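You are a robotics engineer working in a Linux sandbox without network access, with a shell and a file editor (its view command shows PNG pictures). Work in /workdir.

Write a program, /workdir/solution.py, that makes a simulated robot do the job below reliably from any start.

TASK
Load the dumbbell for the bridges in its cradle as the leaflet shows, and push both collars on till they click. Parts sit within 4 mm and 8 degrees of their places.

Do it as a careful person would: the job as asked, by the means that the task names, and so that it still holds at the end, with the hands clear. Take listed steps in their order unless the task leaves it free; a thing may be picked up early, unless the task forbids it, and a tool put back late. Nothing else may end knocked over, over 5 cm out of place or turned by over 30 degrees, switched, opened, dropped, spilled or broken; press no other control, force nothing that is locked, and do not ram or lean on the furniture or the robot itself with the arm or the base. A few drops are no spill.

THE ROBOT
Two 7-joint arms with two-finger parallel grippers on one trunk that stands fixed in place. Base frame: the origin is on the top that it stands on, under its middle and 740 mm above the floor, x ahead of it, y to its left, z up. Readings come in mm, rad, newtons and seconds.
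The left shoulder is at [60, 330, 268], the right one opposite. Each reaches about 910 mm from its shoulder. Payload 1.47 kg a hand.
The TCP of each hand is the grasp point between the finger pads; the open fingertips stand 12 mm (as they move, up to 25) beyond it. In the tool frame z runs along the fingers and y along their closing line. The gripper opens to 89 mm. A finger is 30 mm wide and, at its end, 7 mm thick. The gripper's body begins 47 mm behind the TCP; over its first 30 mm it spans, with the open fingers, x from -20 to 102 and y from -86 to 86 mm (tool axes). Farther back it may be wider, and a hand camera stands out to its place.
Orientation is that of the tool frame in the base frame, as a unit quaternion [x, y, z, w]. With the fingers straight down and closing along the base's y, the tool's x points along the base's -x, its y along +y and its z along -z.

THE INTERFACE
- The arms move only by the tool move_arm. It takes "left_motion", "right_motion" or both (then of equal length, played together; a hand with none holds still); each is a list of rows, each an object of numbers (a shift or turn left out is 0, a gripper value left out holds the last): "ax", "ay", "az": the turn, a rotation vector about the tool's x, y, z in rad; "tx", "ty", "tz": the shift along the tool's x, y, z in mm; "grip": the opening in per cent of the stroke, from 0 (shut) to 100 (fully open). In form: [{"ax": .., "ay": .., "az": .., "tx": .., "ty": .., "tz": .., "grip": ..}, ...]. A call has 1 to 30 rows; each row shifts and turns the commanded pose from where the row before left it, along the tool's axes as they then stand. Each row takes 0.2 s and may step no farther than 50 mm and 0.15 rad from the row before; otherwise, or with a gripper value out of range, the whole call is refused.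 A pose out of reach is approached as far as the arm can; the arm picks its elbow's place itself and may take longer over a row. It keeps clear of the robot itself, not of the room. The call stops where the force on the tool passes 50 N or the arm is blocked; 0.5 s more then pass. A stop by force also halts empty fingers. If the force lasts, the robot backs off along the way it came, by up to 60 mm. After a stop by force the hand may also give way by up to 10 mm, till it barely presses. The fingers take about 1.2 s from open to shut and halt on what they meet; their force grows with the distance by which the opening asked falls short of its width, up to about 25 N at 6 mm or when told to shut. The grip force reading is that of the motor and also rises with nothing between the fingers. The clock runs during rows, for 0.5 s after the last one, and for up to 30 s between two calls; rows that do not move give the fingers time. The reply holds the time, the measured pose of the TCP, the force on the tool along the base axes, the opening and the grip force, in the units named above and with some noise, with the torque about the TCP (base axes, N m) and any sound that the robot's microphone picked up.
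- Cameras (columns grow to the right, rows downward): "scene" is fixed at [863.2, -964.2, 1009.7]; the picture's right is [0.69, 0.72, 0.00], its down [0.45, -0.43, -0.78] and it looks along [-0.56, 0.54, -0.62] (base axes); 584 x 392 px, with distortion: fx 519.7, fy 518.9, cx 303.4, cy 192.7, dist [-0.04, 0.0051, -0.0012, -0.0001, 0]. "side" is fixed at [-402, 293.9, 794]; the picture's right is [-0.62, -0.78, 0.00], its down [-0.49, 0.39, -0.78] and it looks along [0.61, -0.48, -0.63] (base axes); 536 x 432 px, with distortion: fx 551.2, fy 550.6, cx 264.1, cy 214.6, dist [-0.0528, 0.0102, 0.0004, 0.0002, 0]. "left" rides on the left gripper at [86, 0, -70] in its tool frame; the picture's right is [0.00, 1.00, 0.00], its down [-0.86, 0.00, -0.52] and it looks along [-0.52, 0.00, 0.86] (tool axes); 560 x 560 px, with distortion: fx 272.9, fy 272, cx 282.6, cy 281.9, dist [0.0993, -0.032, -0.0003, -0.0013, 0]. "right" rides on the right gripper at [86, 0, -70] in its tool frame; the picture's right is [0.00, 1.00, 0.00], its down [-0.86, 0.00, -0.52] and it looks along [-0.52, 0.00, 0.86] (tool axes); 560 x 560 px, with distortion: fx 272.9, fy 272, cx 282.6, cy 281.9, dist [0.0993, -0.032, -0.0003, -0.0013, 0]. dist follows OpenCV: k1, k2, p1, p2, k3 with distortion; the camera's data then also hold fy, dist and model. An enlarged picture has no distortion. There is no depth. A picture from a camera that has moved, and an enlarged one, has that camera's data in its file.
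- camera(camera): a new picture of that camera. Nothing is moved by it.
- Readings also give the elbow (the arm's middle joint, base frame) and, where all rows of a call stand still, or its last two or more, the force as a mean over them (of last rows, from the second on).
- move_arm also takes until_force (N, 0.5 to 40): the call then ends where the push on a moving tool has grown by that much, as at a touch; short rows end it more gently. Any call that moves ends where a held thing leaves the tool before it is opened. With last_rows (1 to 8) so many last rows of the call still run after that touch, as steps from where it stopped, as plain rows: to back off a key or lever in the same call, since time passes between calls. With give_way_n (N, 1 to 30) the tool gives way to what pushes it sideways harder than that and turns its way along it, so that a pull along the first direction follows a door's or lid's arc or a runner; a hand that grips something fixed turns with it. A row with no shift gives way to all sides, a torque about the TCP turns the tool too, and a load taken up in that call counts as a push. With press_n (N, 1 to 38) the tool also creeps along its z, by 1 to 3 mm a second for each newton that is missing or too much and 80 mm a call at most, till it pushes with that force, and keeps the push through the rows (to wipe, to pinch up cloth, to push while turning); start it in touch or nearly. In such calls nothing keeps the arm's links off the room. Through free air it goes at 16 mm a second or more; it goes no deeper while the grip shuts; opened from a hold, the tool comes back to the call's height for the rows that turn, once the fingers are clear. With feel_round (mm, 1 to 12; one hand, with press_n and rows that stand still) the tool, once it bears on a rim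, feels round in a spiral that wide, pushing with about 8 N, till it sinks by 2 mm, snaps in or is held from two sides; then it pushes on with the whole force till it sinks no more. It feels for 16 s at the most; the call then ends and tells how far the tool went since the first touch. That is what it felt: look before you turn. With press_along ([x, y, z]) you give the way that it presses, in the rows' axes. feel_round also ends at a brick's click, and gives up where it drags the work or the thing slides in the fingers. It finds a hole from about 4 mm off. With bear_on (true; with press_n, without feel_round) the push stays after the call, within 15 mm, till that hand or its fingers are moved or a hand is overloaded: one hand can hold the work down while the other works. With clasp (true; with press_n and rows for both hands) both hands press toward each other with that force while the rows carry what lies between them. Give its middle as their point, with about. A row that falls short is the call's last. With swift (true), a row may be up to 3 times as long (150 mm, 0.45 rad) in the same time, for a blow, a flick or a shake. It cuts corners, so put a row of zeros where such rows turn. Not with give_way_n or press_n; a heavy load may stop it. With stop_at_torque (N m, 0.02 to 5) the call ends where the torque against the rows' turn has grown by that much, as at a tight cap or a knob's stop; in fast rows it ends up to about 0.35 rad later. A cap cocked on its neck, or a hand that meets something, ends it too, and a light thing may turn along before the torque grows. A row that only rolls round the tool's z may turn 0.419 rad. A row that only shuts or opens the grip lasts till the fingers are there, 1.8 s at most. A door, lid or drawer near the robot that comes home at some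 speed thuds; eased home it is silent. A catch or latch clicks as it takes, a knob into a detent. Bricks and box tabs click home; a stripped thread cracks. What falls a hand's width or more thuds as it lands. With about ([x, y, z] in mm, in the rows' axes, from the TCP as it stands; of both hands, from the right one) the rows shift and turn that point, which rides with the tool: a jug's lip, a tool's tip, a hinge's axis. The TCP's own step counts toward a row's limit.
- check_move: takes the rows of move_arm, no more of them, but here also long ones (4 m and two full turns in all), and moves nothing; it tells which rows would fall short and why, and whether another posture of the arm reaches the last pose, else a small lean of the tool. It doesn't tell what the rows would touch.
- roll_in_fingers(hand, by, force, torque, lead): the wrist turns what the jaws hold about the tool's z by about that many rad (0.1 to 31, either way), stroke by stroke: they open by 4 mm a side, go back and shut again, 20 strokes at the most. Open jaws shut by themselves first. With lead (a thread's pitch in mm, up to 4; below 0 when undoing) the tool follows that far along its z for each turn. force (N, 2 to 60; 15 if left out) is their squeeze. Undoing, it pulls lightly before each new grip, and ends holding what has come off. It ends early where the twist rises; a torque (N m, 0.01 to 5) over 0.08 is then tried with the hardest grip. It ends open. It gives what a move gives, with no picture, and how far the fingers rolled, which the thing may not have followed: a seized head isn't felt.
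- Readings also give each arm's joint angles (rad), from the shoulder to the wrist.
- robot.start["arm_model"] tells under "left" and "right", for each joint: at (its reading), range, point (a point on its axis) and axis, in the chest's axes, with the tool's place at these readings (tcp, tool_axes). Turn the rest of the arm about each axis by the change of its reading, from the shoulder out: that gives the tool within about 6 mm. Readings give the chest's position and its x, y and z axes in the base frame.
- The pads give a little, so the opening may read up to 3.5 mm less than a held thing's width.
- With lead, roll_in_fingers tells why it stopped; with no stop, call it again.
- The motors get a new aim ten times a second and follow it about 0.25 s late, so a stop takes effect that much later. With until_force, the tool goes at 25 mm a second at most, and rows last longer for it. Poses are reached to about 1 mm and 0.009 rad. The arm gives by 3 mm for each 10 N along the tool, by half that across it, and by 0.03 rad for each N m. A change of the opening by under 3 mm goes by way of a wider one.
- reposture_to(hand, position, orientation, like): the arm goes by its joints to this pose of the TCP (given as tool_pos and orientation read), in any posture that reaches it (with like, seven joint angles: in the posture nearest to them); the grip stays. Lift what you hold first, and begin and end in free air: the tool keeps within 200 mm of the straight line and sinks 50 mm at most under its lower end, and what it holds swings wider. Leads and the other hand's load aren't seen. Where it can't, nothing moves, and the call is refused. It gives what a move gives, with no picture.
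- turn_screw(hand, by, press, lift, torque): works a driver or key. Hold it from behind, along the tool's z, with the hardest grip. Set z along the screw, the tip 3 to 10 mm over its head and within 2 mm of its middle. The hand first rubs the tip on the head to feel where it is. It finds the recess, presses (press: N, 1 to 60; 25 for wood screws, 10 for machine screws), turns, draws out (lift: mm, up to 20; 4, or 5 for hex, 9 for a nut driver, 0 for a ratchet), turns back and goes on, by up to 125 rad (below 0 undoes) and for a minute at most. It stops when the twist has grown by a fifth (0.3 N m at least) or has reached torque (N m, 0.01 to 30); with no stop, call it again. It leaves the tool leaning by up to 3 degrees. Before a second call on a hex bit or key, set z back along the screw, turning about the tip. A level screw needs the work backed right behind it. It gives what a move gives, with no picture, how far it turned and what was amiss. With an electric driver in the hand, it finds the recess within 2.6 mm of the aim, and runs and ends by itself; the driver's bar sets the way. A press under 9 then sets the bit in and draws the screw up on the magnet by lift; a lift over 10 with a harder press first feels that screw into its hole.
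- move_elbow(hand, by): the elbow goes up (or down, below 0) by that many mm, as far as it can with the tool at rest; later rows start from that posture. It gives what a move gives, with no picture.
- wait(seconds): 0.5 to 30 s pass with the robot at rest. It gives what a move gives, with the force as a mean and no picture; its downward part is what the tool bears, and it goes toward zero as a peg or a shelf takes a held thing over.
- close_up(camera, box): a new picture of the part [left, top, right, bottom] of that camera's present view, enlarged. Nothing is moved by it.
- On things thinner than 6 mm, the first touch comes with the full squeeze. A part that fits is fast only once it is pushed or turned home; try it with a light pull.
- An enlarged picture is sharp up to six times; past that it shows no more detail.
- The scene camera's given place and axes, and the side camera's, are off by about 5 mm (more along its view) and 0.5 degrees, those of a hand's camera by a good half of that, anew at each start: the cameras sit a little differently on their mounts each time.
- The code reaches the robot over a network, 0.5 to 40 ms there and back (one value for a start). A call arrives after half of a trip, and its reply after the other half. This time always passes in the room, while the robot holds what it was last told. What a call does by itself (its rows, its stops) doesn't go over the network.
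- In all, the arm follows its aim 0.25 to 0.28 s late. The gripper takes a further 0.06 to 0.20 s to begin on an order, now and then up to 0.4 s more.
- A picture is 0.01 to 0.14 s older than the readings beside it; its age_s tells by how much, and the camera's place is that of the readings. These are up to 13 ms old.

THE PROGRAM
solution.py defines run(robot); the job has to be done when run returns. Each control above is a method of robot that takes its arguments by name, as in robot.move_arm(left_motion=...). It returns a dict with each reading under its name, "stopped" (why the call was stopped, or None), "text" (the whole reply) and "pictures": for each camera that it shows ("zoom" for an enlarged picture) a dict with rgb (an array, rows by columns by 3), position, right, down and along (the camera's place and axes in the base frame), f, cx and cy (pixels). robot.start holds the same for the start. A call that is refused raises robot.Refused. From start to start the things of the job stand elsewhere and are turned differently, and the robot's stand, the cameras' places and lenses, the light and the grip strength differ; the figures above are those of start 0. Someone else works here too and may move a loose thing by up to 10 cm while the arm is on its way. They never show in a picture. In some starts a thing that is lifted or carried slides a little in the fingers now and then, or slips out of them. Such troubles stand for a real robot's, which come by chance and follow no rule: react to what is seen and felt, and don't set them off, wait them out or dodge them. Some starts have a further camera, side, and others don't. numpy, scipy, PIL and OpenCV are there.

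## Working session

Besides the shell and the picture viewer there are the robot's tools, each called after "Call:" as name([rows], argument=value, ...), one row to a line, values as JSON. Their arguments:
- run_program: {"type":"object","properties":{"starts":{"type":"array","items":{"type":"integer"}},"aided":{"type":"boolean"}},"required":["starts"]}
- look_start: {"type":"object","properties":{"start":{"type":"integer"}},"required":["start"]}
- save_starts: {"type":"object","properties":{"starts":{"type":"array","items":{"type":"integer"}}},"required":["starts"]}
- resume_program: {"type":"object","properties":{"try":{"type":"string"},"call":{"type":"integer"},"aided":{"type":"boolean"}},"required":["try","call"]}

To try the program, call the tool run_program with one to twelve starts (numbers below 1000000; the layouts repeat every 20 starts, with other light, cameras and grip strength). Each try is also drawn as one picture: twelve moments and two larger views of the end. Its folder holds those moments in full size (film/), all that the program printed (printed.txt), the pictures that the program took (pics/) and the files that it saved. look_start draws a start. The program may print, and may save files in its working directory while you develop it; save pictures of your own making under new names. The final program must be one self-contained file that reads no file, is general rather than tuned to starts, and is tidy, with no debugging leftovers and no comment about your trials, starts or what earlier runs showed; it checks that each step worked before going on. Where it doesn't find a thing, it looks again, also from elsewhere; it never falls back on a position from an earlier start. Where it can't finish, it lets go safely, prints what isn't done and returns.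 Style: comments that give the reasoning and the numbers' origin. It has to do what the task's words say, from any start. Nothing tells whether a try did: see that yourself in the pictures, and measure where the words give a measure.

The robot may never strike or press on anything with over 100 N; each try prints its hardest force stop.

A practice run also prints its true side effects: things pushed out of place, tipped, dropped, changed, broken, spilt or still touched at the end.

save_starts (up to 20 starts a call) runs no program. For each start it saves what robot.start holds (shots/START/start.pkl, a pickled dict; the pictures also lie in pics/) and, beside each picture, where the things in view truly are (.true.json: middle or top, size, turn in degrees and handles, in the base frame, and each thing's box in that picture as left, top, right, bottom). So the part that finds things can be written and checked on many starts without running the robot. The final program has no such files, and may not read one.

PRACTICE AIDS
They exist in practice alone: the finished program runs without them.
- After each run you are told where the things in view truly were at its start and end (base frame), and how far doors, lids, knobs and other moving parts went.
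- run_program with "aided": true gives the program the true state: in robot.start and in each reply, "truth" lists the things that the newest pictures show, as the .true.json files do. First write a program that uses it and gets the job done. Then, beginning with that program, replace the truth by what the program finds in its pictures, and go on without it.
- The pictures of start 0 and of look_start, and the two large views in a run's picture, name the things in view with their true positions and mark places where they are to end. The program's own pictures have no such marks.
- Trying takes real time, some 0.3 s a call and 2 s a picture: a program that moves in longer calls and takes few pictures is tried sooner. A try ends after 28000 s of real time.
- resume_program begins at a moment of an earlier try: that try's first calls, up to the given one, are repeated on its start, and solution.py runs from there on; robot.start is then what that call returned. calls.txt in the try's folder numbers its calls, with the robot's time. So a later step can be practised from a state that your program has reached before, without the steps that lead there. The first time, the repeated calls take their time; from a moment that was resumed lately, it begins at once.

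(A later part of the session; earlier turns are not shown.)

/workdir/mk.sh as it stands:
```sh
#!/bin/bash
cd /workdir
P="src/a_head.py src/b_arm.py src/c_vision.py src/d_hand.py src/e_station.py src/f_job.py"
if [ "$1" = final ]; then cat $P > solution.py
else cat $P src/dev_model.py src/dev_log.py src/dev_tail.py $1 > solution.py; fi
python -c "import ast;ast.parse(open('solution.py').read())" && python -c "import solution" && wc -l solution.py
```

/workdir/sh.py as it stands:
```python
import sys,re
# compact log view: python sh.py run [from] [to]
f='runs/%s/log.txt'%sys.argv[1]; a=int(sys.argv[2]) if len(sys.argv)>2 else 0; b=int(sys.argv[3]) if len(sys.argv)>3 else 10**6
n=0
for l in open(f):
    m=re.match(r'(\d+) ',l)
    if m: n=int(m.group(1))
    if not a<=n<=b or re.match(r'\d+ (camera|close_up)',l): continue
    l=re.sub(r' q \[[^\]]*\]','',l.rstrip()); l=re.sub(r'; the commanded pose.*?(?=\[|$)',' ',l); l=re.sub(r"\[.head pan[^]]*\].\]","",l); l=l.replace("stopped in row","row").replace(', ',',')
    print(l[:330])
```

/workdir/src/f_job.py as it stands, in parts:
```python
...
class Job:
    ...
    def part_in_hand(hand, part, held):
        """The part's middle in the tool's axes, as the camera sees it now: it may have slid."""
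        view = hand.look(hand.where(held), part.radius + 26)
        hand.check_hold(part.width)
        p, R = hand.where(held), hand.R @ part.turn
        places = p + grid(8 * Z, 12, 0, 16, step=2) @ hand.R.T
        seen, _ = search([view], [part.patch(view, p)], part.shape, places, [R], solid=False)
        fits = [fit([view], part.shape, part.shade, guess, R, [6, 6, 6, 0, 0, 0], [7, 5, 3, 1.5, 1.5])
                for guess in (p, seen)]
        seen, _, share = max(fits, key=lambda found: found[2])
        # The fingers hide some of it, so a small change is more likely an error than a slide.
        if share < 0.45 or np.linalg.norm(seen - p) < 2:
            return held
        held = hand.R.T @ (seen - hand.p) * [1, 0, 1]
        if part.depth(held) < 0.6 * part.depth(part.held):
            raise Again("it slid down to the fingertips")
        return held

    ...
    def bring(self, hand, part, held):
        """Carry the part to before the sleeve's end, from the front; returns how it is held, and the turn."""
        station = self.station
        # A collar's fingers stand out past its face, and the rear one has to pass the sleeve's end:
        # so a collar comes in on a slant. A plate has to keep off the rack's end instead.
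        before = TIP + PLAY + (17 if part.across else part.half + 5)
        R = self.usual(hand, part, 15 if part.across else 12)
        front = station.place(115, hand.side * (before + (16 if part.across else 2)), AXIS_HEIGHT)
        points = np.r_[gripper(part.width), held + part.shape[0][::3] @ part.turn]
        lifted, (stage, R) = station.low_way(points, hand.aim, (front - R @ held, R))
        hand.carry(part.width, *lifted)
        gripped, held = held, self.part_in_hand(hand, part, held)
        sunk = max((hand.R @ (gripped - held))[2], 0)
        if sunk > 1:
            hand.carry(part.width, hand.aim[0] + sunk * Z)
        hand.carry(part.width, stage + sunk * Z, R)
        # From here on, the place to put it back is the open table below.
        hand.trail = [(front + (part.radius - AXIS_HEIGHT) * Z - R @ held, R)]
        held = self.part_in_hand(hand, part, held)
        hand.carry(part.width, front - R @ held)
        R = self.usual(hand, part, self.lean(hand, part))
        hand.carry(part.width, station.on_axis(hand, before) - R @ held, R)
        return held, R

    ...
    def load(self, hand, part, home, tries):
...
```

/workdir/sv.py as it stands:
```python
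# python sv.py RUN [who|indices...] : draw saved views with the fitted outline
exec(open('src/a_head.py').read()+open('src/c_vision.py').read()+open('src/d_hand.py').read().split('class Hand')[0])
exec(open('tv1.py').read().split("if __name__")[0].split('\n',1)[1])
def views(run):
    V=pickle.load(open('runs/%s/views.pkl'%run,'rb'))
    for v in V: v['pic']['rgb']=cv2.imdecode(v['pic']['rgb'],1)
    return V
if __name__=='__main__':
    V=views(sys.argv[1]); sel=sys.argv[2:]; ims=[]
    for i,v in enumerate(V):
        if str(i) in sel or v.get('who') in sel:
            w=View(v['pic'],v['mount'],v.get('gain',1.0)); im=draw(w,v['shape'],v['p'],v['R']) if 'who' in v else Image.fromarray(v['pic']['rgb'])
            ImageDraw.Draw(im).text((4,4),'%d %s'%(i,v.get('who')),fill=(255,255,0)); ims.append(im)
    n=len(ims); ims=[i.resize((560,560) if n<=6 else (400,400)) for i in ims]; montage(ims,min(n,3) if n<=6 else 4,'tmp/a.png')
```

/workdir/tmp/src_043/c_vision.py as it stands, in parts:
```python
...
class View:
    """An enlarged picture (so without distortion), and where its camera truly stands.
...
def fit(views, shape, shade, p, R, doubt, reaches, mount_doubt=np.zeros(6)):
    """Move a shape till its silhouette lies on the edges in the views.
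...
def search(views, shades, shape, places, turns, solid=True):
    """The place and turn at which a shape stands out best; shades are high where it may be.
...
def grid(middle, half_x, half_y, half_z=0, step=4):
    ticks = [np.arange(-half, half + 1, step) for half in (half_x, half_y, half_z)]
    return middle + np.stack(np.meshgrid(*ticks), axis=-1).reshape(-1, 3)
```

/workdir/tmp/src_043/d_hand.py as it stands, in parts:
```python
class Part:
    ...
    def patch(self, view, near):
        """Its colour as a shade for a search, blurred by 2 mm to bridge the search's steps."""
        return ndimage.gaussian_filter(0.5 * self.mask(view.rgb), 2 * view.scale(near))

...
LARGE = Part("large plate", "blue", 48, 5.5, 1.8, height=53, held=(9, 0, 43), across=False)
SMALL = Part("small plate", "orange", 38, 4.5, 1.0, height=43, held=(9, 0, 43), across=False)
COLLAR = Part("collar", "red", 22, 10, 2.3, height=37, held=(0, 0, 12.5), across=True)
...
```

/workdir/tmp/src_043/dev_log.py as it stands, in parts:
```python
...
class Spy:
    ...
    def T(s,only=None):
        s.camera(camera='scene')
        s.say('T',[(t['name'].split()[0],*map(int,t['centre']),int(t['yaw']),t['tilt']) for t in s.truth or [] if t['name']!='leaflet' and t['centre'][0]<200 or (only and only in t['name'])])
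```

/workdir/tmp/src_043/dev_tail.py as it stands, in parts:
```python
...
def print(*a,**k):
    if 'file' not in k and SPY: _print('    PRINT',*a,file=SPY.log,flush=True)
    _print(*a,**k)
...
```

View /workdir/tmp/a.png

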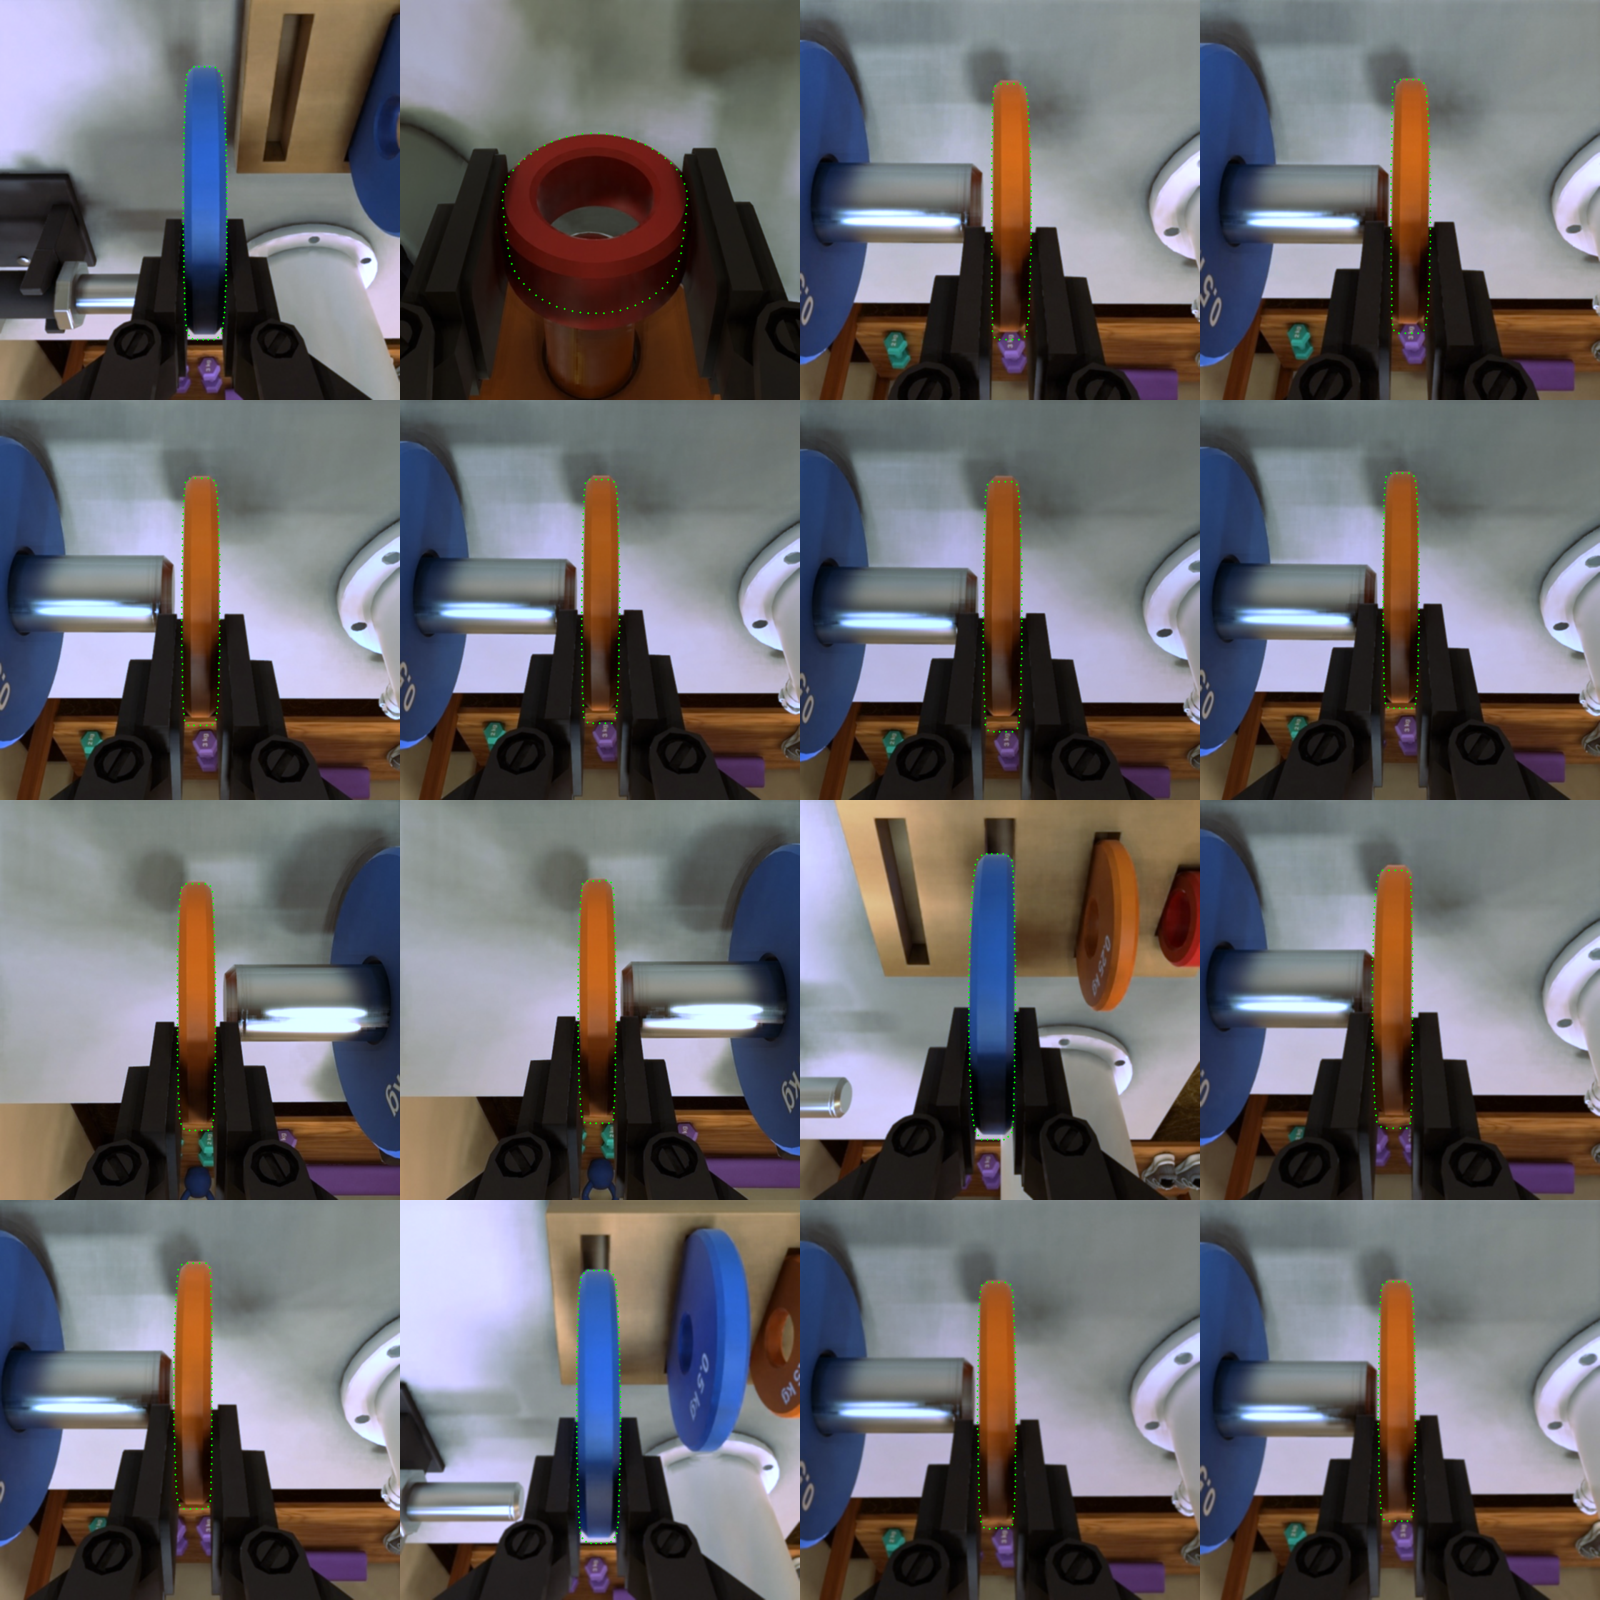

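```bash
cd /workdir && cat > tmp/ih2.py <<'E'
import sys,glob,os
sys.argv=['x']
exec(open('sv.py').read().rsplit('if __name__',1)[0])
import collections,re
n=0
for d in sorted(glob.glob('runs/044_*')+glob.glob('runs/03[359]_*')+glob.glob('runs/03[0-2]_*')):
    try: V=views(os.path.basename(d))
    except Exception: continue
    prev=None
    for i,v in enumerate(V):
        if v.get('who')=='confirm': prev=None; continue
        if v.get('who')!='part_in_hand' or not v['truth']: continue
        part=[q for q in (LARGE,SMALL,COLLAR) if np.allclose(q.shape[0].max(),v['shape'][0].max())][0]
        key={'large plate':'large','small plate':'small','collar':'lock'}[part.name]
        ts=[t for t in v['truth'] if key in t['name']]
        if not ts: continue
        exp=v['tp']+v['tR']@part.held
        t=min(ts,key=lambda t:np.linalg.norm(np.array(t['centre'])-exp))
        h=v['tR'].T@(np.array(t['centre'])-v['tp']); n+=1
        ref=part.held if prev is None else prev
        if np.linalg.norm((h-ref)[[0,2]])>2.5: print(d[5:],i,key,'first' if prev is None else 'later','tool',(h-ref).round(1),'base',(v['tR']@(h-ref)).round(1),'tilt',t['tilt'])
        prev=h
print(n)
E
python tmp/ih2.py; python sh.py 044_start422 378 390 | cut -c1-250;  python sh.py 044_start425 112 132 | cut -c1-250
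```

```text
033_start200 32 small first tool [-3.9 -0.1  5.6] base [-5.   0.1 -4.7] tilt 91
033_start200 35 lock first tool [-2.1  0.   1.9] base [-0.2  2.1 -1.9] tilt 90
033_start202 39 lock later tool [-0.5 -0.5 -2.9] base [ 0.8 -0.4  2.8] tilt 90
033_start205 31 small first tool [-1.2 -0.   2.9] base [-1.8  0.  -2.6] tilt 90
033_start205 38 lock first tool [ 1.  -0.   2.5] base [-0.3  1.  -2.5] tilt 90
033_start208 37 lock later tool [-0.6 -0.5 -5.7] base [2.8 0.6 5. ] tilt 90
033_start210 19 large first tool [-1.4  0.  -2.1] base [-0.9 -0.   2.3] tilt 91
033_start211 30 small later tool [0.1 0.3 5.6] base [-1.6 -0.3 -5.4] tilt 90
033_start212 28 small first tool [-2.8 -0.1  0.5] base [-2.8  0.1  0.1] tilt 90
033_start212 31 small first tool [-3.6  0.4  4.4] base [-4.4 -0.4 -3.6] tilt 90
033_start212 34 lock first tool [-1.2 -0.2  2.5] base [-0.1  1.2 -2.5] tilt 90
033_start213 22 large first tool [-2.6 -0.5  0.8] base [-2.7  0.5 -0.3] tilt 91
033_start213 31 small first tool [-2.5 -0.5  1.6] base [-2.8  0.5 -1.1] tilt 91
035_start300 22 large later tool [ 6.7 -0.8 15.5] base [  1.7   0.8 -16.8] tilt 90
035_start301 20 large later tool [1.1 0.4 3.9] base [-0.2 -0.4 -4. ] tilt 90
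035_start301 51 small first tool [-2.4  0.1  1.5] base [-2.6 -0.1 -1. ] tilt 90
035_start301 55 lock later tool [-0.7  0.5 15.9] base [ -7.    0.8 -14.3] tilt 90
035_start304 52 small first tool [0.4 0.  3.2] base [-0.3 -0.7 -3.1] tilt 79
035_start304 58 small first tool [-1.7 -0.1  2.1] base [-2.1  0.1 -1.7] tilt 91
035_start305 46 small first tool [-6.5  1.   8.5] base [-8.1 -1.  -7. ] tilt 89
035_start308 72 lock first tool [-0.5 -0.5  2.8] base [-0.8 -0.5 -2.8] tilt 90
035_start308 78 lock first tool [-0.6 -0.4  3. ] base [-0.7 -0.6 -2.9] tilt 90
035_start308 84 lock first tool [-1.8 -0.2  3.4] base [-0.7 -1.8 -3.4] tilt 90
035_start317 15 large first tool [ 2.3 -0.6 13.3] base [ -0.5   0.6 -13.5] tilt 90
035_start317 25 large first tool [-1.8  0.1 15.2] base [ -4.9  -0.1 -14.5] tilt 90
035_start317 51 small first tool [ 1.4 -0.3  3.7] base [ 0.6  0.2 -3.9] tilt 90
039_start400 26 large later tool [30.2  0.  -2.1] base [ 26.7  -0.1 -14.2] tilt 90
039_start400 46 large first tool [ 4.6  1.1 24.8] base [ -0.7  -1.  -25.2] tilt 92
039_start400 55 small first tool [-0.6 -0.1  3. ] base [-1.2  0.1 -2.8] tilt 89
039_start400 61 small first tool [-0.2  0.8  2.8] base [-0.8 -0.7 -2.7] tilt 90
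039_start400 73 lock first tool [-1.2  0.2  2.4] base [-0.5  1.2 -2.4] tilt 90
039_start400 102 lock first tool [2.4 0.4 1.8] base [ 0.2  2.3 -1.9] tilt 90
039_start401 21 large later tool [ 6.4  0.5 12.5] base [  2.3  -0.5 -13.8] tilt 90
039_start401 31 large later tool [ 8.6  0.6 15.5] base [  3.4  -0.6 -17.4] tilt 90
039_start401 36 large first tool [0.4 0.2 8.4] base [-1.3 -0.2 -8.3] tilt 89
039_start401 48 small first tool [ 4.9 -0.6 10.2] base [  2.7   0.6 -11. ] tilt 90
039_start401 57 lock first tool [-1.3  0.3  2.4] base [-0.6  1.3 -2.4] tilt 90
039_start401 60 lock first tool [0.1 0.2 2.7] base [-0.   0.1 -2.7] tilt 90
039_start402 32 large later tool [19.7 -0.3  8.9] base [ 16.2   0.4 -14.4] tilt 90
039_start402 59 lock first tool [-0.5  0.2  2.5] base [-0.1 -0.5 -2.5] tilt 90
039_start404 28 large first tool [-2.9 -0.2 15.9] base [ -6.1   0.2 -15. ] tilt 90
039_start404 46 small first tool [ 3.3  0.6 10.4] base [  1.1  -0.6 -10.9] tilt 90
039_start404 64 lock first tool [0.1 0.1 2.8] base [-0.2  0.1 -2.8] tilt 90
039_start408 19 large later tool [24.7  0.   5.6] base [ 21.8  -0.1 -13. ] tilt 90
039_start408 41 large first tool [ 1.9  0.4 13.8] base [ -1.   -0.4 -13.9] tilt 90
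039_start408 58 small first tool [-2.  0.  2.] base [-2.4 -0.  -1.6] tilt 90
039_start409 22 large first tool [ 3.4 -0.  21.5] base [ -1.1   0.1 -21.8] tilt 90
039_start409 33 large later tool [25.1 -0.2  6.8] base [ 21.8   0.1 -14.1] tilt 90
039_start409 53 lock first tool [-1.6 -0.4  2.2] base [ 0.2  1.6 -2.3] tilt 90
039_start411 44 small later tool [12.  -4.7 14.1] base [  7.1   4.7 -17.1] tilt 98
044_start420 39 lock first tool [ 0.2 -0.6  2.5] base [ 0.3 -0.2 -2.6] tilt 90
044_start421 36 small first tool [-6.8  0.4 10.2] base [-8.8 -0.4 -8.6] tilt 90
044_start421 43 small first tool [-8.6  0.3 11.4] base [-10.8  -0.3  -9.4] tilt 89
044_start421 50 small first tool [-8.7 -0.2 13.1] base [-11.2   0.  -11. ] tilt 89
044_start421 57 small first tool [-5.   0.5  8.2] base [-6.6 -0.5 -7. ] tilt 89
044_start421 64 small first tool [-4.1  0.4  7.4] base [-5.5 -0.4 -6.4] tilt 90
044_start421 72 lock first tool [ 1.1 -0.1  2.3] base [-0.3  1.1 -2.3] tilt 90
044_start422 56 lock first tool [ 0.  -0.5 12.1] base [ -1.8   0.  -12. ] tilt 90
044_start422 62 lock first tool [ 1.  -0.3  4.4] base [-0.8  1.  -4.4] tilt 90
044_start424 38 small first tool [-6.7  0.9  7.5] base [-8.1 -0.9 -6. ] tilt 89
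044_start425 19 large first tool [ 1.7  0.3 13.9] base [ -1.2  -0.3 -14. ] tilt 90
044_start425 48 small first tool [-2.6 -0.3  3.1] base [-3.2  0.3 -2.5] tilt 90
044_start426 16 large first tool [ 1.6 -0.3  2.9] base [ 1.   0.3 -3.2] tilt 90
044_start426 31 large later tool [1.3 0.  2.4] base [ 0.5 -0.  -2.7] tilt 90
044_start426 38 small first tool [-4.5 -0.1  6.6] base [-5.8  0.1 -5.5] tilt 91
044_start426 43 lock first tool [-1.2 -0.6  2.4] base [ 0.3  1.2 -2.5] tilt 90
044_start427 40 small first tool [-3.4 -0.2  3.4] base [-4.   0.2 -2.7] tilt 90
044_start427 48 lock first tool [-0.7  0.6  2.5] base [-0.9  0.7 -2.4] tilt 90
044_start429 35 small first tool [-1.5  0.8  2.8] base [-2.  -0.8 -2.5] tilt 90
044_start429 40 lock first tool [0.3 0.3 2.6] base [-0.6 -0.3 -2.6] tilt 90
044_start437 35 small first tool [-1.5 -0.1  2.4] base [-2.   0.1 -2.1] tilt 89
751
378 598s move l [249.3,273.6,89.1] F [-0.1,0.8,0.5] M [0.0,-0.01,-0.03] w 55.9 W344
379 599s move l [248.5,274.8,88.1] F [-0.5,-0.4,0.8] M [-0.01,0.01,-0.01] w 55.9 W344
380 601s move l [244.7,273.6,49.8] F [-0.5,2.0,3.4] M [-0.01,-0.07,0.02] w 55.9 W359
      changed [('lock',245,274,37,-179,90)]
381 603s move l [246.8,273.1,51.4] F [1.7,1.6,8.1] M [-0.03,-0.21,0.03] w 42.7 W359
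      changed [('lock',241,274,52,-179,90)]
382 605s move l [244.2,273.9,76.6] F [-0.2,0.3,-0.6] M [-0.03,0.04,0.0] w 42.7 W357
383 607s wait l [244.1,273.9,76.4] F [1.0,0.3,-0.4] M [0.02,0.02,0.0] w 42.7 W357
    FIT part_in_hand v56 [242.73 286.82  70.77] moved [ 0.26 12.2   9.71] axis [ 0. -1. -0.] share 0.34 [('lock',[241.0,274.0,52.0],-179.0,90)]
    FIT part_in_hand v56 [240.9  275.01  51.97] moved [0.12 4.32 6.84] axis [ 0. -1. -0.] share 0.75 [('lock',[241.0,274.0,52.0],-179.0,90)]
    PRINT the left collar at 106 mm: it slid down to the fingertips
385 608s move l [244.2,273.9,76.4] F [0.8,-0.2,0.2] M [-0.02,-0.01,-0.02] w 42.7 W357
      changed [('lock',243,273,37,-178,90)]
386 609s move l [245.3,272.9,61.3] F [1.3,0.5,1.0] M [0.06,-0.01,-0.02] w 42.7 W358 row 6 (left hand): UNTIL 
      changed [('lock',243,274,37,-180,90)]
387 610s move l [243.8,273.3,61.3] F [-0.1,0.3,-0.8] M [-0.02,0.05,0.01] w 52.9 W358
388 612s move l [253.4,273.6,150.2] F [0.1,-0.1,-0.3] M [0.0,0.04,0.02] w 52.9 W352
389 615s repo l [299.6,200.2,260.2] F [-0.5,0.0,0.3] M [-0.03,0.03,-0.05] w 52.9 W347
390 616s wait l [299.4,200.3,260.0] F [0.3,0.1,-0.5] M [0.0,0.01,-0.03] w 52.9 W347
112 171s repo r [265.5,-229.1,169.9] F [-0.6,0.2,-0.1] M [-0.01,0.01,0.0] w 29.8 W346
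113 172s wait r [265.8,-229.2,170.3] F [-0.2,0.6,0.0] M [-0.03,0.01,0.01] w 29.8 W346
    FIT confirm v17 [ 248.3  -236.28   52.76] moved [-1.47 -7.04 -0.24] axis [-0.  1.  0.] share 0.83 [('large',[247.0,-236.0,53.0],180.0,90)]
115 174s repo r [263.7,-236.4,170.0] F [-0.2,0.9,0.8] M [0.03,-0.01,-0.01] w 29.8 W346
116 175s wait r [264.0,-236.3,170.0] F [-0.9,0.2,-0.3] M [-0.01,0.03,-0.01] w 29.8 W347
    FIT confirm v18 [ 248.48 -236.28   53.15] moved [ 0.18 -0.01  0.39] axis [0. 1. 0.] share 1.00 [('large',[247.0,-236.0,53.0],180.0,90)]
118 176s move r [256.6,-236.0,136.7] F [0.0,0.3,0.6] M [0.0,-0.02,0.0] w 29.8 W346
119 178s move r [248.5,-235.3,97.3] F [0.0,-0.1,0.1] M [0.0,0.01,0.02] w 29.8 W346
120 179s move r [248.5,-235.3,97.3] F [0.0,-0.8,0.4] M [-0.01,-0.02,0.01] w 10.5 W346
      changed [('large',247,-237,76,179,90)]
121 182s move r [248.7,-236.9,134.1] F [0.1,0.0,-4.6] M [-0.02,-0.01,0.01] w 10.5 W347
122 184s wait r [248.5,-236.7,133.9] F [0.8,-1.1,-4.7] M [-0.04,-0.01,-0.04] w 10.5 W346
    FIT part_in_hand v19 [ 242.99 -237.07   86.21] moved [-5.49 -0.38 -3.54] axis [ 0. -1. -0.] share 0.82 [('large',[247.0,-237.0,76.0],179.0,90)]
    FIT part_in_hand v19 [ 248.13 -236.96   76.02] moved [ 4.71 -0.26  9.73] axis [ 0. -1. -0.] share 0.91 [('large',[247.0,-237.0,76.0],179.0,90)]
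    PRINT the right large plate at 70 mm: it slid down to the fingertips
124 185s move r [248.5,-236.7,133.9] F [0.2,0.1,-4.7] M [-0.01,0.0,0.02] w 10.5 W346
      changed [('large',247,-237,53,-175,90)]
125 187s move r [248.9,-236.3,110.3] F [-0.3,-0.2,-3.7] M [0.04,0.07,0.0] w 10.5 W347 row 7 (right hand): UNTIL 
126 188s move r [249.4,-236.1,110.7] F [-0.7,-0.2,-0.2] M [0.02,0.04,0.0] w 20.9 W347
127 190s move r [267.3,-236.1,198.3] F [-0.2,0.2,-0.1] M [0.01,0.04,-0.01] w 20.9 W347
128 191s repo r [300.0,-300.6,259.7] F [-0.4,-0.4,0.3] M [0.02,-0.05,-0.01] w 20.9 W346
129 192s wait r [300.0,-300.4,259.6] F [-0.4,-0.4,0.3] M [-0.01,0.02,-0.01] w 20.9 W347
131 195s repo r [235.3,-258.0,200.2] F [0.5,0.3,0.0] M [0.01,-0.02,0.01] w 20.9 W347
132 197s wait r [235.7,-257.9,200.1] F [0.5,0.2,-0.3] M [-0.02,0.0,0.04] w 20.9 W347
```

```bash
cd /workdir && cat > tmp/ih3.py <<'E'
import sys,glob,os
sys.argv=['x']
exec(open('sv.py').read().rsplit('if __name__',1)[0])
import collections,re
rng=np.random.default_rng(0)
rows=[]
for d in sorted(glob.glob('runs/044_*')+glob.glob('runs/03[59]_*')):
    V=views(os.path.basename(d))
    for i,v in enumerate(V):
        if v.get('who')!='part_in_hand' or not v['truth']: continue
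        part=[q for q in (LARGE,SMALL,COLLAR) if np.allclose(q.shape[0].max(),v['shape'][0].max())][0]
        key={'large plate':'large','small plate':'small','collar':'lock'}[part.name]
        ts=[t for t in v['truth'] if key in t['name']]
        if not ts: continue
        t=min(ts,key=lambda t:np.linalg.norm(np.array(t['centre'])-v['tp']-v['tR']@part.held)); c=np.array(t['centre'])
        if np.linalg.norm(c-v['tp']-v['tR']@part.held)>16: continue
        w=View(v['pic'],v['mount'],v['gain']); R=v['tR']@part.turn
        for slide in (0,rng.uniform(3,14)):
            p=c+slide*Z+rng.normal(0,0.5,3)
            places=p+grid(8*Z,12,0,16,step=2)@v['tR'].T
            seen,_=search([w],[part.patch(w,p)],part.shape,places,[R],solid=False)
            fits=[fit([w],part.shape,part.shade,g,R,[6,6,6,0,0,0],[7,5,3,1.5,1.5]) for g in (p,seen)]
            rows.append((d[5:],i,key,c[0]<150,slide,p-c,[(f[0]-c,f[2]) for f in fits]))
pickle.dump(rows,open('tmp/ih3.pkl','wb')); print(len(rows))
E
time python tmp/ih3.py
cat > tmp/ih4.py <<'E'
import pickle,numpy as np,collections
rows=pickle.load(open('tmp/ih3.pkl','rb'))
def old(p,f):
    s,sh=max(f,key=lambda x:x[1]); return p if sh<0.45 or np.linalg.norm(s-p)<2 else s
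def new(m,dz):
    def g(p,f):
        s,sh=f[1] if f[1][1]>f[0][1]+m else f[0]
        return p if sh<0.45 or s[2]>p[2]-dz else s
    return g
for name,rule in (('old',old),('m0',new(0,2)),('m.03',new(.03,2)),('m.05',new(.05,2)),('m.03 2.5',new(.03,2.5))):
    e=collections.defaultdict(list)
    for d,i,key,sl,slide,p,f in rows: e[slide>0].append(np.linalg.norm(rule(p,f)))
    print(name,{k:(len(v),int((np.array(v)>2.5).sum()),int((np.array(v)>4).sum())) for k,v in e.items()})
rule=new(.03,2)
for d,i,key,sl,slide,p,f in rows:
    if np.linalg.norm(rule(p,f))>4: print(d,i,key,sl,round(slide,1),rule(p,f).round(1),[(a.round(1).tolist(),round(float(b),2)) for a,b in f])
E
python tmp/ih4.py
```

```text
1104
old {False: (552, 28, 9), True: (552, 44, 22)}
m0 {False: (552, 0, 0), True: (552, 46, 21)}
m.03 {False: (552, 0, 0), True: (552, 53, 28)}
m.05 {False: (552, 0, 0), True: (552, 56, 31)}
m.03 2.5 {False: (552, 0, 0), True: (552, 60, 32)}
035_start301 43 large False 8.3 [-0.1 -0.5  8.7] [([-4.2, -0.0, 7.2], 0.77), ([-0.7, 0.0, -1.2], 0.79)]
035_start304 53 small True 12.7 [ 1.2 -0.2  4.7] [([1.2, -0.2, 4.7], 0.81), ([1.0, -0.2, 4.6], 0.82)]
035_start304 54 small True 5.5 [-0.5 -0.2  5.5] [([0.7, 0.8, 3.9], 0.78), ([0.8, 0.8, 4.0], 0.77)]
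035_start304 55 small True 11.2 [0.5 0.5 4.7] [([0.5, 0.5, 4.7], 0.8), ([0.4, 0.5, 4.8], 0.77)]
035_start308 67 small True 9.3 [0.1 0.4 9. ] [([-2.5, -0.5, 11.7], 0.83), ([0.8, -0.4, 1.3], 0.85)]
039_start402 21 large False 6.0 [-0.1 -0.6  5.7] [([-3.3, -0.2, 5.1], 0.77), ([-0.9, -0.2, -0.9], 0.8)]
039_start404 44 small True 12.3 [-0.9  0.1  5.1] [([-0.9, 0.1, 5.1], 0.78), ([-1.0, 0.1, -1.8], 0.76)]
039_start408 59 small True 4.0 [-0.   0.9  4.8] [([-1.9, -0.1, 9.5], 0.83), ([-1.0, -0.1, -0.6], 0.78)]
044_start420 20 large False 4.7 [ 0.4 -0.1  4. ] [([1.3, 0.2, 2.5], 0.83), ([1.3, 0.2, 2.5], 0.83)]
044_start420 37 small True 7.4 [2.6 0.4 3.2] [([2.6, 0.4, 3.2], 0.84), ([0.7, 0.3, 1.4], 0.83)]
044_start425 50 small True 10.0 [-0.3  0.3 10.1] [([-2.0, -0.8, 12.0], 0.76), ([0.8, -0.8, -0.8], 0.77)]
044_start426 40 small True 13.5 [-0.4 -0.3 13.7] [([-2.4, -0.5, 12.9], 0.84), ([0.8, -0.5, 2.3], 0.8)]
044_start427 42 small True 11.2 [-0.4 -0.8 11.5] [([-3.8, -0.7, 15.5], 0.82), ([1.1, -0.8, 0.5], 0.82)]
044_start427 43 small True 12.1 [ 0.6  1.  11.4] [([-3.2, -0.6, 16.0], 0.81), ([2.5, -0.6, 4.1], 0.79)]
044_start427 44 small True 11.9 [ 0.4 -0.7 11.3] [([-2.9, -0.6, 16.1], 0.82), ([1.0, -0.6, 0.7], 0.77)]
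044_start427 45 small True 11.6 [3.  0.4 5.3] [([3.0, 0.4, 5.3], 0.78), ([2.7, 0.4, 5.3], 0.76)]
044_start427 46 small True 13.6 [-0.5 -0.6 13.4] [([-2.1, 0.6, 17.2], 0.79), ([1.4, 0.5, 1.4], 0.71)]
044_start429 37 small True 9.3 [2.7 1.4 5.1] [([2.3, 1.4, 3.5], 0.82), ([2.7, 1.4, 5.1], 0.85)]
044_start430 40 small True 11.5 [-2.  -0.6  8.8] [([-2.0, -0.6, 8.8], 0.8), ([0.3, -0.6, 0.3], 0.82)]
044_start430 44 small True 11.5 [-0.5  1.1 10.7] [([-2.4, -1.4, 14.9], 0.78), ([2.0, -1.4, 2.6], 0.78)]
044_start430 45 small True 12.3 [-0.2  0.6 12.7] [([-2.9, -0.7, 14.4], 0.89), ([2.5, -0.7, 2.9], 0.82)]
044_start431 33 small True 5.8 [ 0.3 -0.1  6.3] [([1.1, -0.6, 4.5], 0.86), ([-1.2, -0.6, 3.8], 0.83)]
044_start431 34 small True 11.2 [ 2.4 -0.3  5.3] [([2.4, -0.3, 5.3], 0.85), ([1.8, -0.4, 5.0], 0.77)]
044_start431 35 small True 8.8 [ 1.5 -0.3  4.6] [([1.5, -0.3, 4.6], 0.86), ([0.6, -0.3, 4.2], 0.78)]
044_start431 40 small True 12.5 [-0.3  0.2 13.3] [([-1.8, -0.1, 13.4], 0.82), ([1.6, 0.0, 1.6], 0.8)]
044_start431 41 small True 10.6 [ 0.2 -0.5  9.9] [([-3.2, 0.4, 13.4], 0.88), ([0.9, 0.4, 2.0], 0.81)]
044_start431 43 small True 9.7 [ 0.1 -0.8  9.9] [([-2.5, 1.1, 13.6], 0.78), ([1.2, 1.1, 2.2], 0.78)]
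044_start437 37 small True 12.4 [ 1.6 -0.  12.2] [([-1.1, 0.9, 14.1], 0.83), ([-0.0, 0.8, -0.5], 0.77)]
real	2m17.094s
user	2m16.927s
sys	0m0.251s
```

```bash
cd /workdir && cat >> tmp/ih4.py <<'E'
print('---')
def filt(p,f):
    f=[x for x in f if x[0][2]<p[2]+2] or [(p,0)]
    s,sh=max(f,key=lambda x:x[1]); return p if sh<0.45 or s[2]>p[2]-2 else s
def filt2(p,f):
    f=[x for x in f if x[0][2]<p[2]-2 and np.linalg.norm((x[0]-p)[:2])<2+0.1*(p[2]-x[0][2])] or [(p,0)]
    s,sh=max(f,key=lambda x:x[1]); return p if sh<0.45 else s
for name,rule in (('filt',filt),('filt2',filt2)):
    e=collections.defaultdict(list)
    for d,i,key,sl,slide,p,f in rows: e[slide>0].append(np.linalg.norm(rule(p,f)))
    print(name,{k:(len(v),int((np.array(v)>2.5).sum()),int((np.array(v)>4).sum())) for k,v in e.items()})
E
python tmp/ih4.py | sed -n '/---/,$p'
sed -e 's/places=p+grid(8\*Z,12,0,16,step=2)@v\[.tR.\].T/places=p-np.outer(np.arange(0,25),Z)/' -e 's/\[6,6,6,0,0,0\],\[7,5,3,1.5,1.5\]) for g in (p,seen)/dd,[3,2,1.5,1.5]) for g,dd in ((seen,[1,1,4,0,0,0]),(seen,[.3,.3,4,0,0,0]),(seen,[4,4,4,0,0,0]))/' -e 's/ih3.pkl/ih5.pkl/' tmp/ih3.py > tmp/ih5.py; python tmp/ih5.py
cat > tmp/ih6.py <<'E'
import pickle,numpy as np,collections
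rows=pickle.load(open('tmp/ih5.pkl','rb'))
for k in range(3):
    e=collections.defaultdict(list)
    rule=lambda p,f: p if f[k][1]<0.45 or f[k][0][2]>p[2]-2 else f[k][0]
    for d,i,key,sl,slide,p,f in rows: e[slide>0].append(np.linalg.norm(rule(p,f)))
    print(k,{k:(len(v),int((np.array(v)>2.5).sum()),int((np.array(v)>4).sum())) for k,v in e.items()})
k=1
for d,i,key,sl,slide,p,f in rows:
    if np.linalg.norm(rule(p,f))>3: print(d,i,key,sl,round(slide,1),rule(p,f).round(1),[(a.round(1).tolist(),round(float(b),2)) for a,b in f])
E
python tmp/ih6.py | head -40
```

```text
---
filt {False: (552, 1, 1), True: (552, 40, 16)}
filt2 {False: (552, 1, 0), True: (552, 37, 14)}
1104
0 {False: (552, 35, 23), True: (552, 34, 25)}
1 {False: (552, 6, 4), True: (552, 15, 6)}
2 {False: (552, 70, 66), True: (552, 60, 39)}
035_start304 53 small True 12.7 [ 0.6 -0.2  4.4] [([1.0, -0.2, 4.5], 0.82), ([0.6, -0.2, 4.4], 0.83), ([1.1, -0.2, 4.6], 0.81)]
035_start304 54 small True 5.5 [-0.3  0.7  3.1] [([0.6, 0.8, 3.9], 0.78), ([-0.3, 0.7, 3.1], 0.8), ([0.9, 0.8, 4.1], 0.81)]
035_start304 55 small True 11.2 [-0.3  0.5  4.4] [([0.3, 0.5, 4.7], 0.82), ([-0.3, 0.5, 4.4], 0.81), ([0.4, 0.5, 4.8], 0.82)]
035_start304 56 small True 7.7 [0.1 0.1 3.5] [([0.3, 0.1, 3.5], 0.81), ([0.1, 0.1, 3.5], 0.8), ([0.2, 0.1, 3.4], 0.78)]
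035_start317 35 large True 0 [ 0.3  0.4 -8.1] [([-0.7, 0.4, -8.1], 0.62), ([0.3, 0.4, -8.1], 0.63), ([-1.3, 0.5, -8.0], 0.6)]
035_start317 35 large True 7.2 [ 0.3  0.4 -6.3] [([-1.1, 0.4, -5.5], 0.69), ([0.3, 0.4, -6.3], 0.66), ([-0.1, 0.4, -0.2], 0.9)]
039_start400 21 large False 9.2 [-0.1  0.2 -3.6] [([-1.2, 0.2, -4.7], 0.61), ([-0.1, 0.2, -3.6], 0.61), ([-1.6, 0.2, -1.5], 0.79)]
044_start420 25 large True 11.6 [-0.9  0.9 -2.9] [([-1.4, 1.0, -2.3], 0.8), ([-0.9, 0.9, -2.9], 0.78), ([-1.5, 1.0, -2.1], 0.79)]
044_start421 43 small False 0 [ -0.1   0.6 -14.8] [([1.7, 0.6, -6.3], 0.7), ([-0.1, 0.6, -14.8], 0.53), ([6.2, 0.7, -9.3], 0.69)]
044_start421 50 small False 9.3 [-0.3  0.1 -3.4] [([1.6, 0.0, -9.9], 0.47), ([-0.3, 0.1, -3.4], 0.61), ([7.4, 0.4, -6.9], 0.59)]
044_start421 57 small False 0 [ 0.9  0.7 -4.9] [([2.8, 0.7, -7.0], 0.72), ([0.9, 0.7, -4.9], 0.75), ([3.6, 0.7, -6.6], 0.71)]
044_start427 45 small True 11.6 [0.5 0.4 4.5] [([0.9, 0.4, 2.1], 0.72), ([0.5, 0.4, 4.5], 0.76), ([2.6, 0.4, 5.3], 0.74)]
044_start431 33 small True 5.8 [ 0.4 -0.6  4.2] [([0.8, -0.6, 4.4], 0.85), ([0.4, -0.6, 4.2], 0.84), ([1.1, -0.6, 4.5], 0.86)]
044_start431 34 small True 11.2 [-0.2 -0.3  5.5] [([0.4, -0.3, 4.7], 0.83), ([-0.2, -0.3, 5.5], 0.84), ([2.5, -0.3, 5.4], 0.78)]
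044_start431 35 small True 8.8 [-0.8 -0.3  3.9] [([0.8, -0.3, 4.3], 0.84), ([-0.8, -0.3, 3.9], 0.83), ([1.4, -0.3, 4.5], 0.86)]
044_start437 25 large True 0 [-0.1  1.3 -4.2] [([-0.8, 1.3, -1.6], 0.72), ([-0.1, 1.3, -4.2], 0.62), ([-0.0, 1.3, -0.7], 0.78)]
044_start437 25 large True 5.6 [ 0.1  1.3 -3.5] [([-1.0, 1.3, -3.8], 0.71), ([0.1, 1.3, -3.5], 0.6), ([-1.3, 1.3, -2.5], 0.75)]
044_start437 39 lock False 0 [ 0.2  1.8 -2.9] [([-0.3, 4.0, -6.2], 0.62), ([0.2, 1.8, -2.9], 0.46), ([-0.3, 4.4, -6.6], 0.6)]
```

```bash
cd /workdir && python - <<'E'
s=open('src/f_job.py').read()
old='''        # The fingers hide some of it, so a small change is more likely an error than a slide.
        if share < 0.45 or np.linalg.norm(seen - p) < 2:
            return held
'''
new='''        # Slides go downward. The fingers hide some of it, and the room behind it may be of its
        # colour, so a rise or a small change is more likely an error of the fit.
        if share < 0.45 or seen[2] > p[2] - 2:
            return held
'''
assert old in s
s=s.replace(old,new)
old='''        sunk = max((hand.R @ (gripped - held))[2], 0)
        if sunk > 1:
'''
new='''        sunk = (hand.R @ (gripped - held))[2]
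        if sunk:
'''
assert old in s
s=s.replace(old,new)
open('src/f_job.py','w').write(s)
E
for s in 422 425 427 429 430; do echo == $s; awk '/^[0-9]+ /{n=$1} /PRINT|FIT locate/{print n,$0}' runs/044_start$s/log.txt | cut -c1-200; done; for s in 424 426 427; do python sh.py 044_start$s 0 200 | grep -B8 -A3 "met something" | cut -c1-230; done
```

```text
== 422
228     PRINT the left small plate at 91 mm: it slipped out of the fingers
244     FIT locate v37 [155.19  97.25  37.63] moved [ 2.46 -1.55  5.63] axis [0.01 1.   0.  ] share 0.92 [('small', [155.0, 97.0, 38.0], 179.0, 90)]
284     PRINT the right small plate at 91 mm: it slipped out of the fingers
298     FIT locate v46 [ 247.22 -327.88   42.24] moved [-1.2  -0.93 -1.76] axis [-0.    1.    0.01] share 0.59 [('small', [247.0, -328.0, 43.0], -180.0, 90)]
384     PRINT the left collar at 106 mm: it slid down to the fingertips
400     FIT locate v60 [243.12 274.05  36.62] moved [-0.03 -0.67 -1.38] axis [-0.01  1.   -0.01] share 0.85 [('lock', [243.0, 274.0, 37.0], -180.0, 90)]
451     PRINT The dumbbell is loaded, and both collars clicked.
451     PRINT calls 451 maxW 375
== 425
123     PRINT the right large plate at 70 mm: it slid down to the fingertips
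139     FIT locate v23 [ 247.61 -236.75   52.2 ] moved [-0.34  1.41 -0.8 ] axis [-0.    1.    0.01] share 0.78 [('large', [247.0, -237.0, 53.0], -180.0, 90)]
154     PRINT the right large plate at 70 mm: it slipped out of the fingers
168     FIT locate v30 [ 243.6  -196.62   46.69] moved [-0.93  1.51 -0.31] axis [-0.  1.  0.] share 0.96 [('large', [243.0, -197.0, 47.0], -180.0, 90)]
412     PRINT the left collar at 106 mm: it slid down to the fingertips
431     FIT locate v62 [205.01  55.94   9.48] moved [-1.09  0.81 -4.52] axis [ 0.01 -0.    1.  ] share 0.95 [('lock', [205.0, 56.0, 10.0], -33.0, 180)]
457     PRINT the left collar at 106 mm: the collar first had to be moved to where it can be gripped
473     FIT locate v67 [245.84  60.02  21.32] moved [0.87 0.57 1.32] axis [-0.  1.  0.] share 0.98 [('lock', [245.0, 60.0, 22.0], 0.0, 90)]
518     PRINT The dumbbell is loaded, and both collars clicked.
518     PRINT calls 518 maxW 399
== 427
51     PRINT the bar: the fingers met something on their way in
70     PRINT the bar: it slipped out of the fingers
473     PRINT The dumbbell is loaded, and both collars clicked.
473     PRINT calls 473 maxW 370
== 429
326     PRINT the right collar at 106 mm: it slipped out of the fingers
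340     FIT locate v44 [ 236.66 -297.71   34.37] moved [-0.56  0.29 -0.63] axis [-0. -0.  1.] share 0.98 [('lock', [237.0, -298.0, 35.0], -71.0, 0)]
364     PRINT the right collar at 106 mm: the collar first had to be moved to where it can be gripped
379     FIT locate v49 [ 247.96 -160.56   20.39] moved [ 0.74 -0.1   0.39] axis [0.   1.   0.01] share 1.00 [('lock', [248.0, -161.0, 21.0], 0.0, 90)]
462     PRINT The dumbbell is loaded, and both collars clicked.
462     PRINT calls 462 maxW 370
== 430
228     PRINT the left small plate at 91 mm: it slipped out of the fingers
243     FIT locate v36 [297.1   94.28  37.2 ] moved [ 0.27 -0.3   2.2 ] axis [ 0.  1. -0.] share 0.93 [('small', [297.0, 95.0, 38.0], 180.0, 90)]
407     PRINT The dumbbell is loaded, and both collars clicked.
407     PRINT calls 407 maxW 383
49 74s wait l [273.1,7.0,150.7] F [0.4,-0.6,0.2] M [-0.05,0.0,0.01] w 51.9 W368
    FIT find_bar v10 [272.21   6.44  20.5 ] moved [-0.58 -0.42  0.  ] axis [-0.08  1.    0.  ] share 0.86 [('dumbbell',[272.0,7.0,20.0],-175.0,90)]
      changed [('dumbbell',243,2,20,-175,90)]
51 76s move l [272.6,7.4,104.7] F [0.7,0.2,0.3] M [0.01,0.04,0.03] w 51.9 W347
      changed [('dumbbell',222,-2,20,-175,90)]
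52 77s move l [271.6,6.9,70.0] F [0.6,-0.2,0.1] M [-0.02,0.01,0.0] w 51.9 W329
53 77s move l [272.6,6.3,69.9] F [-1.1,-0.9,-0.1] M [-0.02,0.0,0.01] w 51.9 W329
54 79s move l [273.1,7.0,43.4] F [1.8,1.2,0.3] M [0.01,-0.02,0.03] w 51.5 W315 row 6 (left hand): UNTIL 
    PRINT the bar: the fingers met something on their way in
      changed [('dumbbell',219,-3,21,5,90)]
55 80s move l [272.7,6.8,44.3] F [1.8,-0.2,0.3] M [0.0,0.03,0.03] w 61.0 W315
      changed [('dumbbell',222,-2,20,-175,90)]
47 73s wait l [252.5,-77.2,150.3] F [0.0,1.0,-0.3] M [-0.01,-0.01,-0.03] w 52.1 W309
    FIT find_bar v10 [251.86 -78.06  20.5 ] moved [-0.59 -0.84  0.  ] axis [-0.  1.  0.] share 0.86 [('dumbbell',[252.0,-77.0,20.0],-180.0,90)]
49 74s move l [251.5,-77.7,105.9] F [-0.1,0.5,0.0] M [-0.03,-0.03,0.01] w 52.1 W290
      changed [('dumbbell',233,-36,20,-180,90)]
50 75s move l [252.4,-77.9,70.4] F [0.6,0.0,-0.2] M [0.02,0.01,-0.02] w 52.1 W272
51 76s move l [252.2,-77.7,70.5] F [1.0,-0.1,0.2] M [-0.05,0.0,0.01] w 52.1 W272
52 76s move l [252.1,-78.8,69.5] F [-0.4,0.6,-0.6] M [-0.03,0.0,0.0] w 52.1 W271
53 78s move l [251.0,-79.0,62.2] F [0.3,0.4,0.9] M [-0.02,0.01,0.01] w 52.1 W267 row 3 (left hand): UNTIL 
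    PRINT the bar: the fingers met something on their way in
54 79s move l [251.0,-78.9,62.1] F [0.8,0.2,0.4] M [0.0,0.01,0.03] w 61.9 W267
55 81s move l [250.4,-78.2,153.6] F [-1.2,-0.1,-0.8] M [-0.01,0.02,0.0] w 61.9 W310
56 82s move l [250.7,-78.2,153.9] F [-0.1,-0.4,-0.2] M [-0.01,0.02,0.0] w 51.9 W310
45 70s repo l [229.4,-64.5,150.3] F [0.0,-0.4,0.1] M [-0.04,0.03,0.01] w 51.9 W322
46 71s wait l [229.7,-64.5,150.7] F [-0.6,-0.4,-0.4] M [-0.01,-0.02,-0.02] w 51.9 W323
    FIT find_bar v10 [229.08 -65.41  20.5 ] moved [-1.04 -0.93  0.  ] axis [-0.03  1.    0.  ] share 0.87 [('dumbbell',[229.0,-65.0,20.0],-178.0,90)]
48 72s move l [228.7,-64.4,104.3] F [0.0,-0.3,-0.1] M [0.03,-0.01,0.04] w 51.9 W300
      changed [('dumbbell',278,-70,20,-178,90)]
49 73s move l [228.5,-65.7,68.6] F [0.5,-0.6,-0.1] M [-0.02,-0.03,-0.03] w 51.9 W279
50 74s move l [229.2,-64.9,69.6] F [0.7,0.5,0.4] M [-0.02,0.02,0.0] w 51.9 W281
51 76s move l [228.7,-65.1,46.4] F [-1.3,-0.1,1.7] M [0.0,-0.01,-0.01] w 51.5 W264 row 6 (left hand): UNTIL 
    PRINT the bar: the fingers met something on their way in
      changed [('dumbbell',281,-70,21,-178,90)]
52 77s move l [229.5,-65.2,47.1] F [-0.7,0.0,1.8] M [0.0,-0.03,0.02] w 61.2 W265
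      changed [('dumbbell',278,-70,20,-178,90)]
```

```bash
cd /workdir && ./mk.sh src/dev_drop.py
```

```text
1286 solution.py
```

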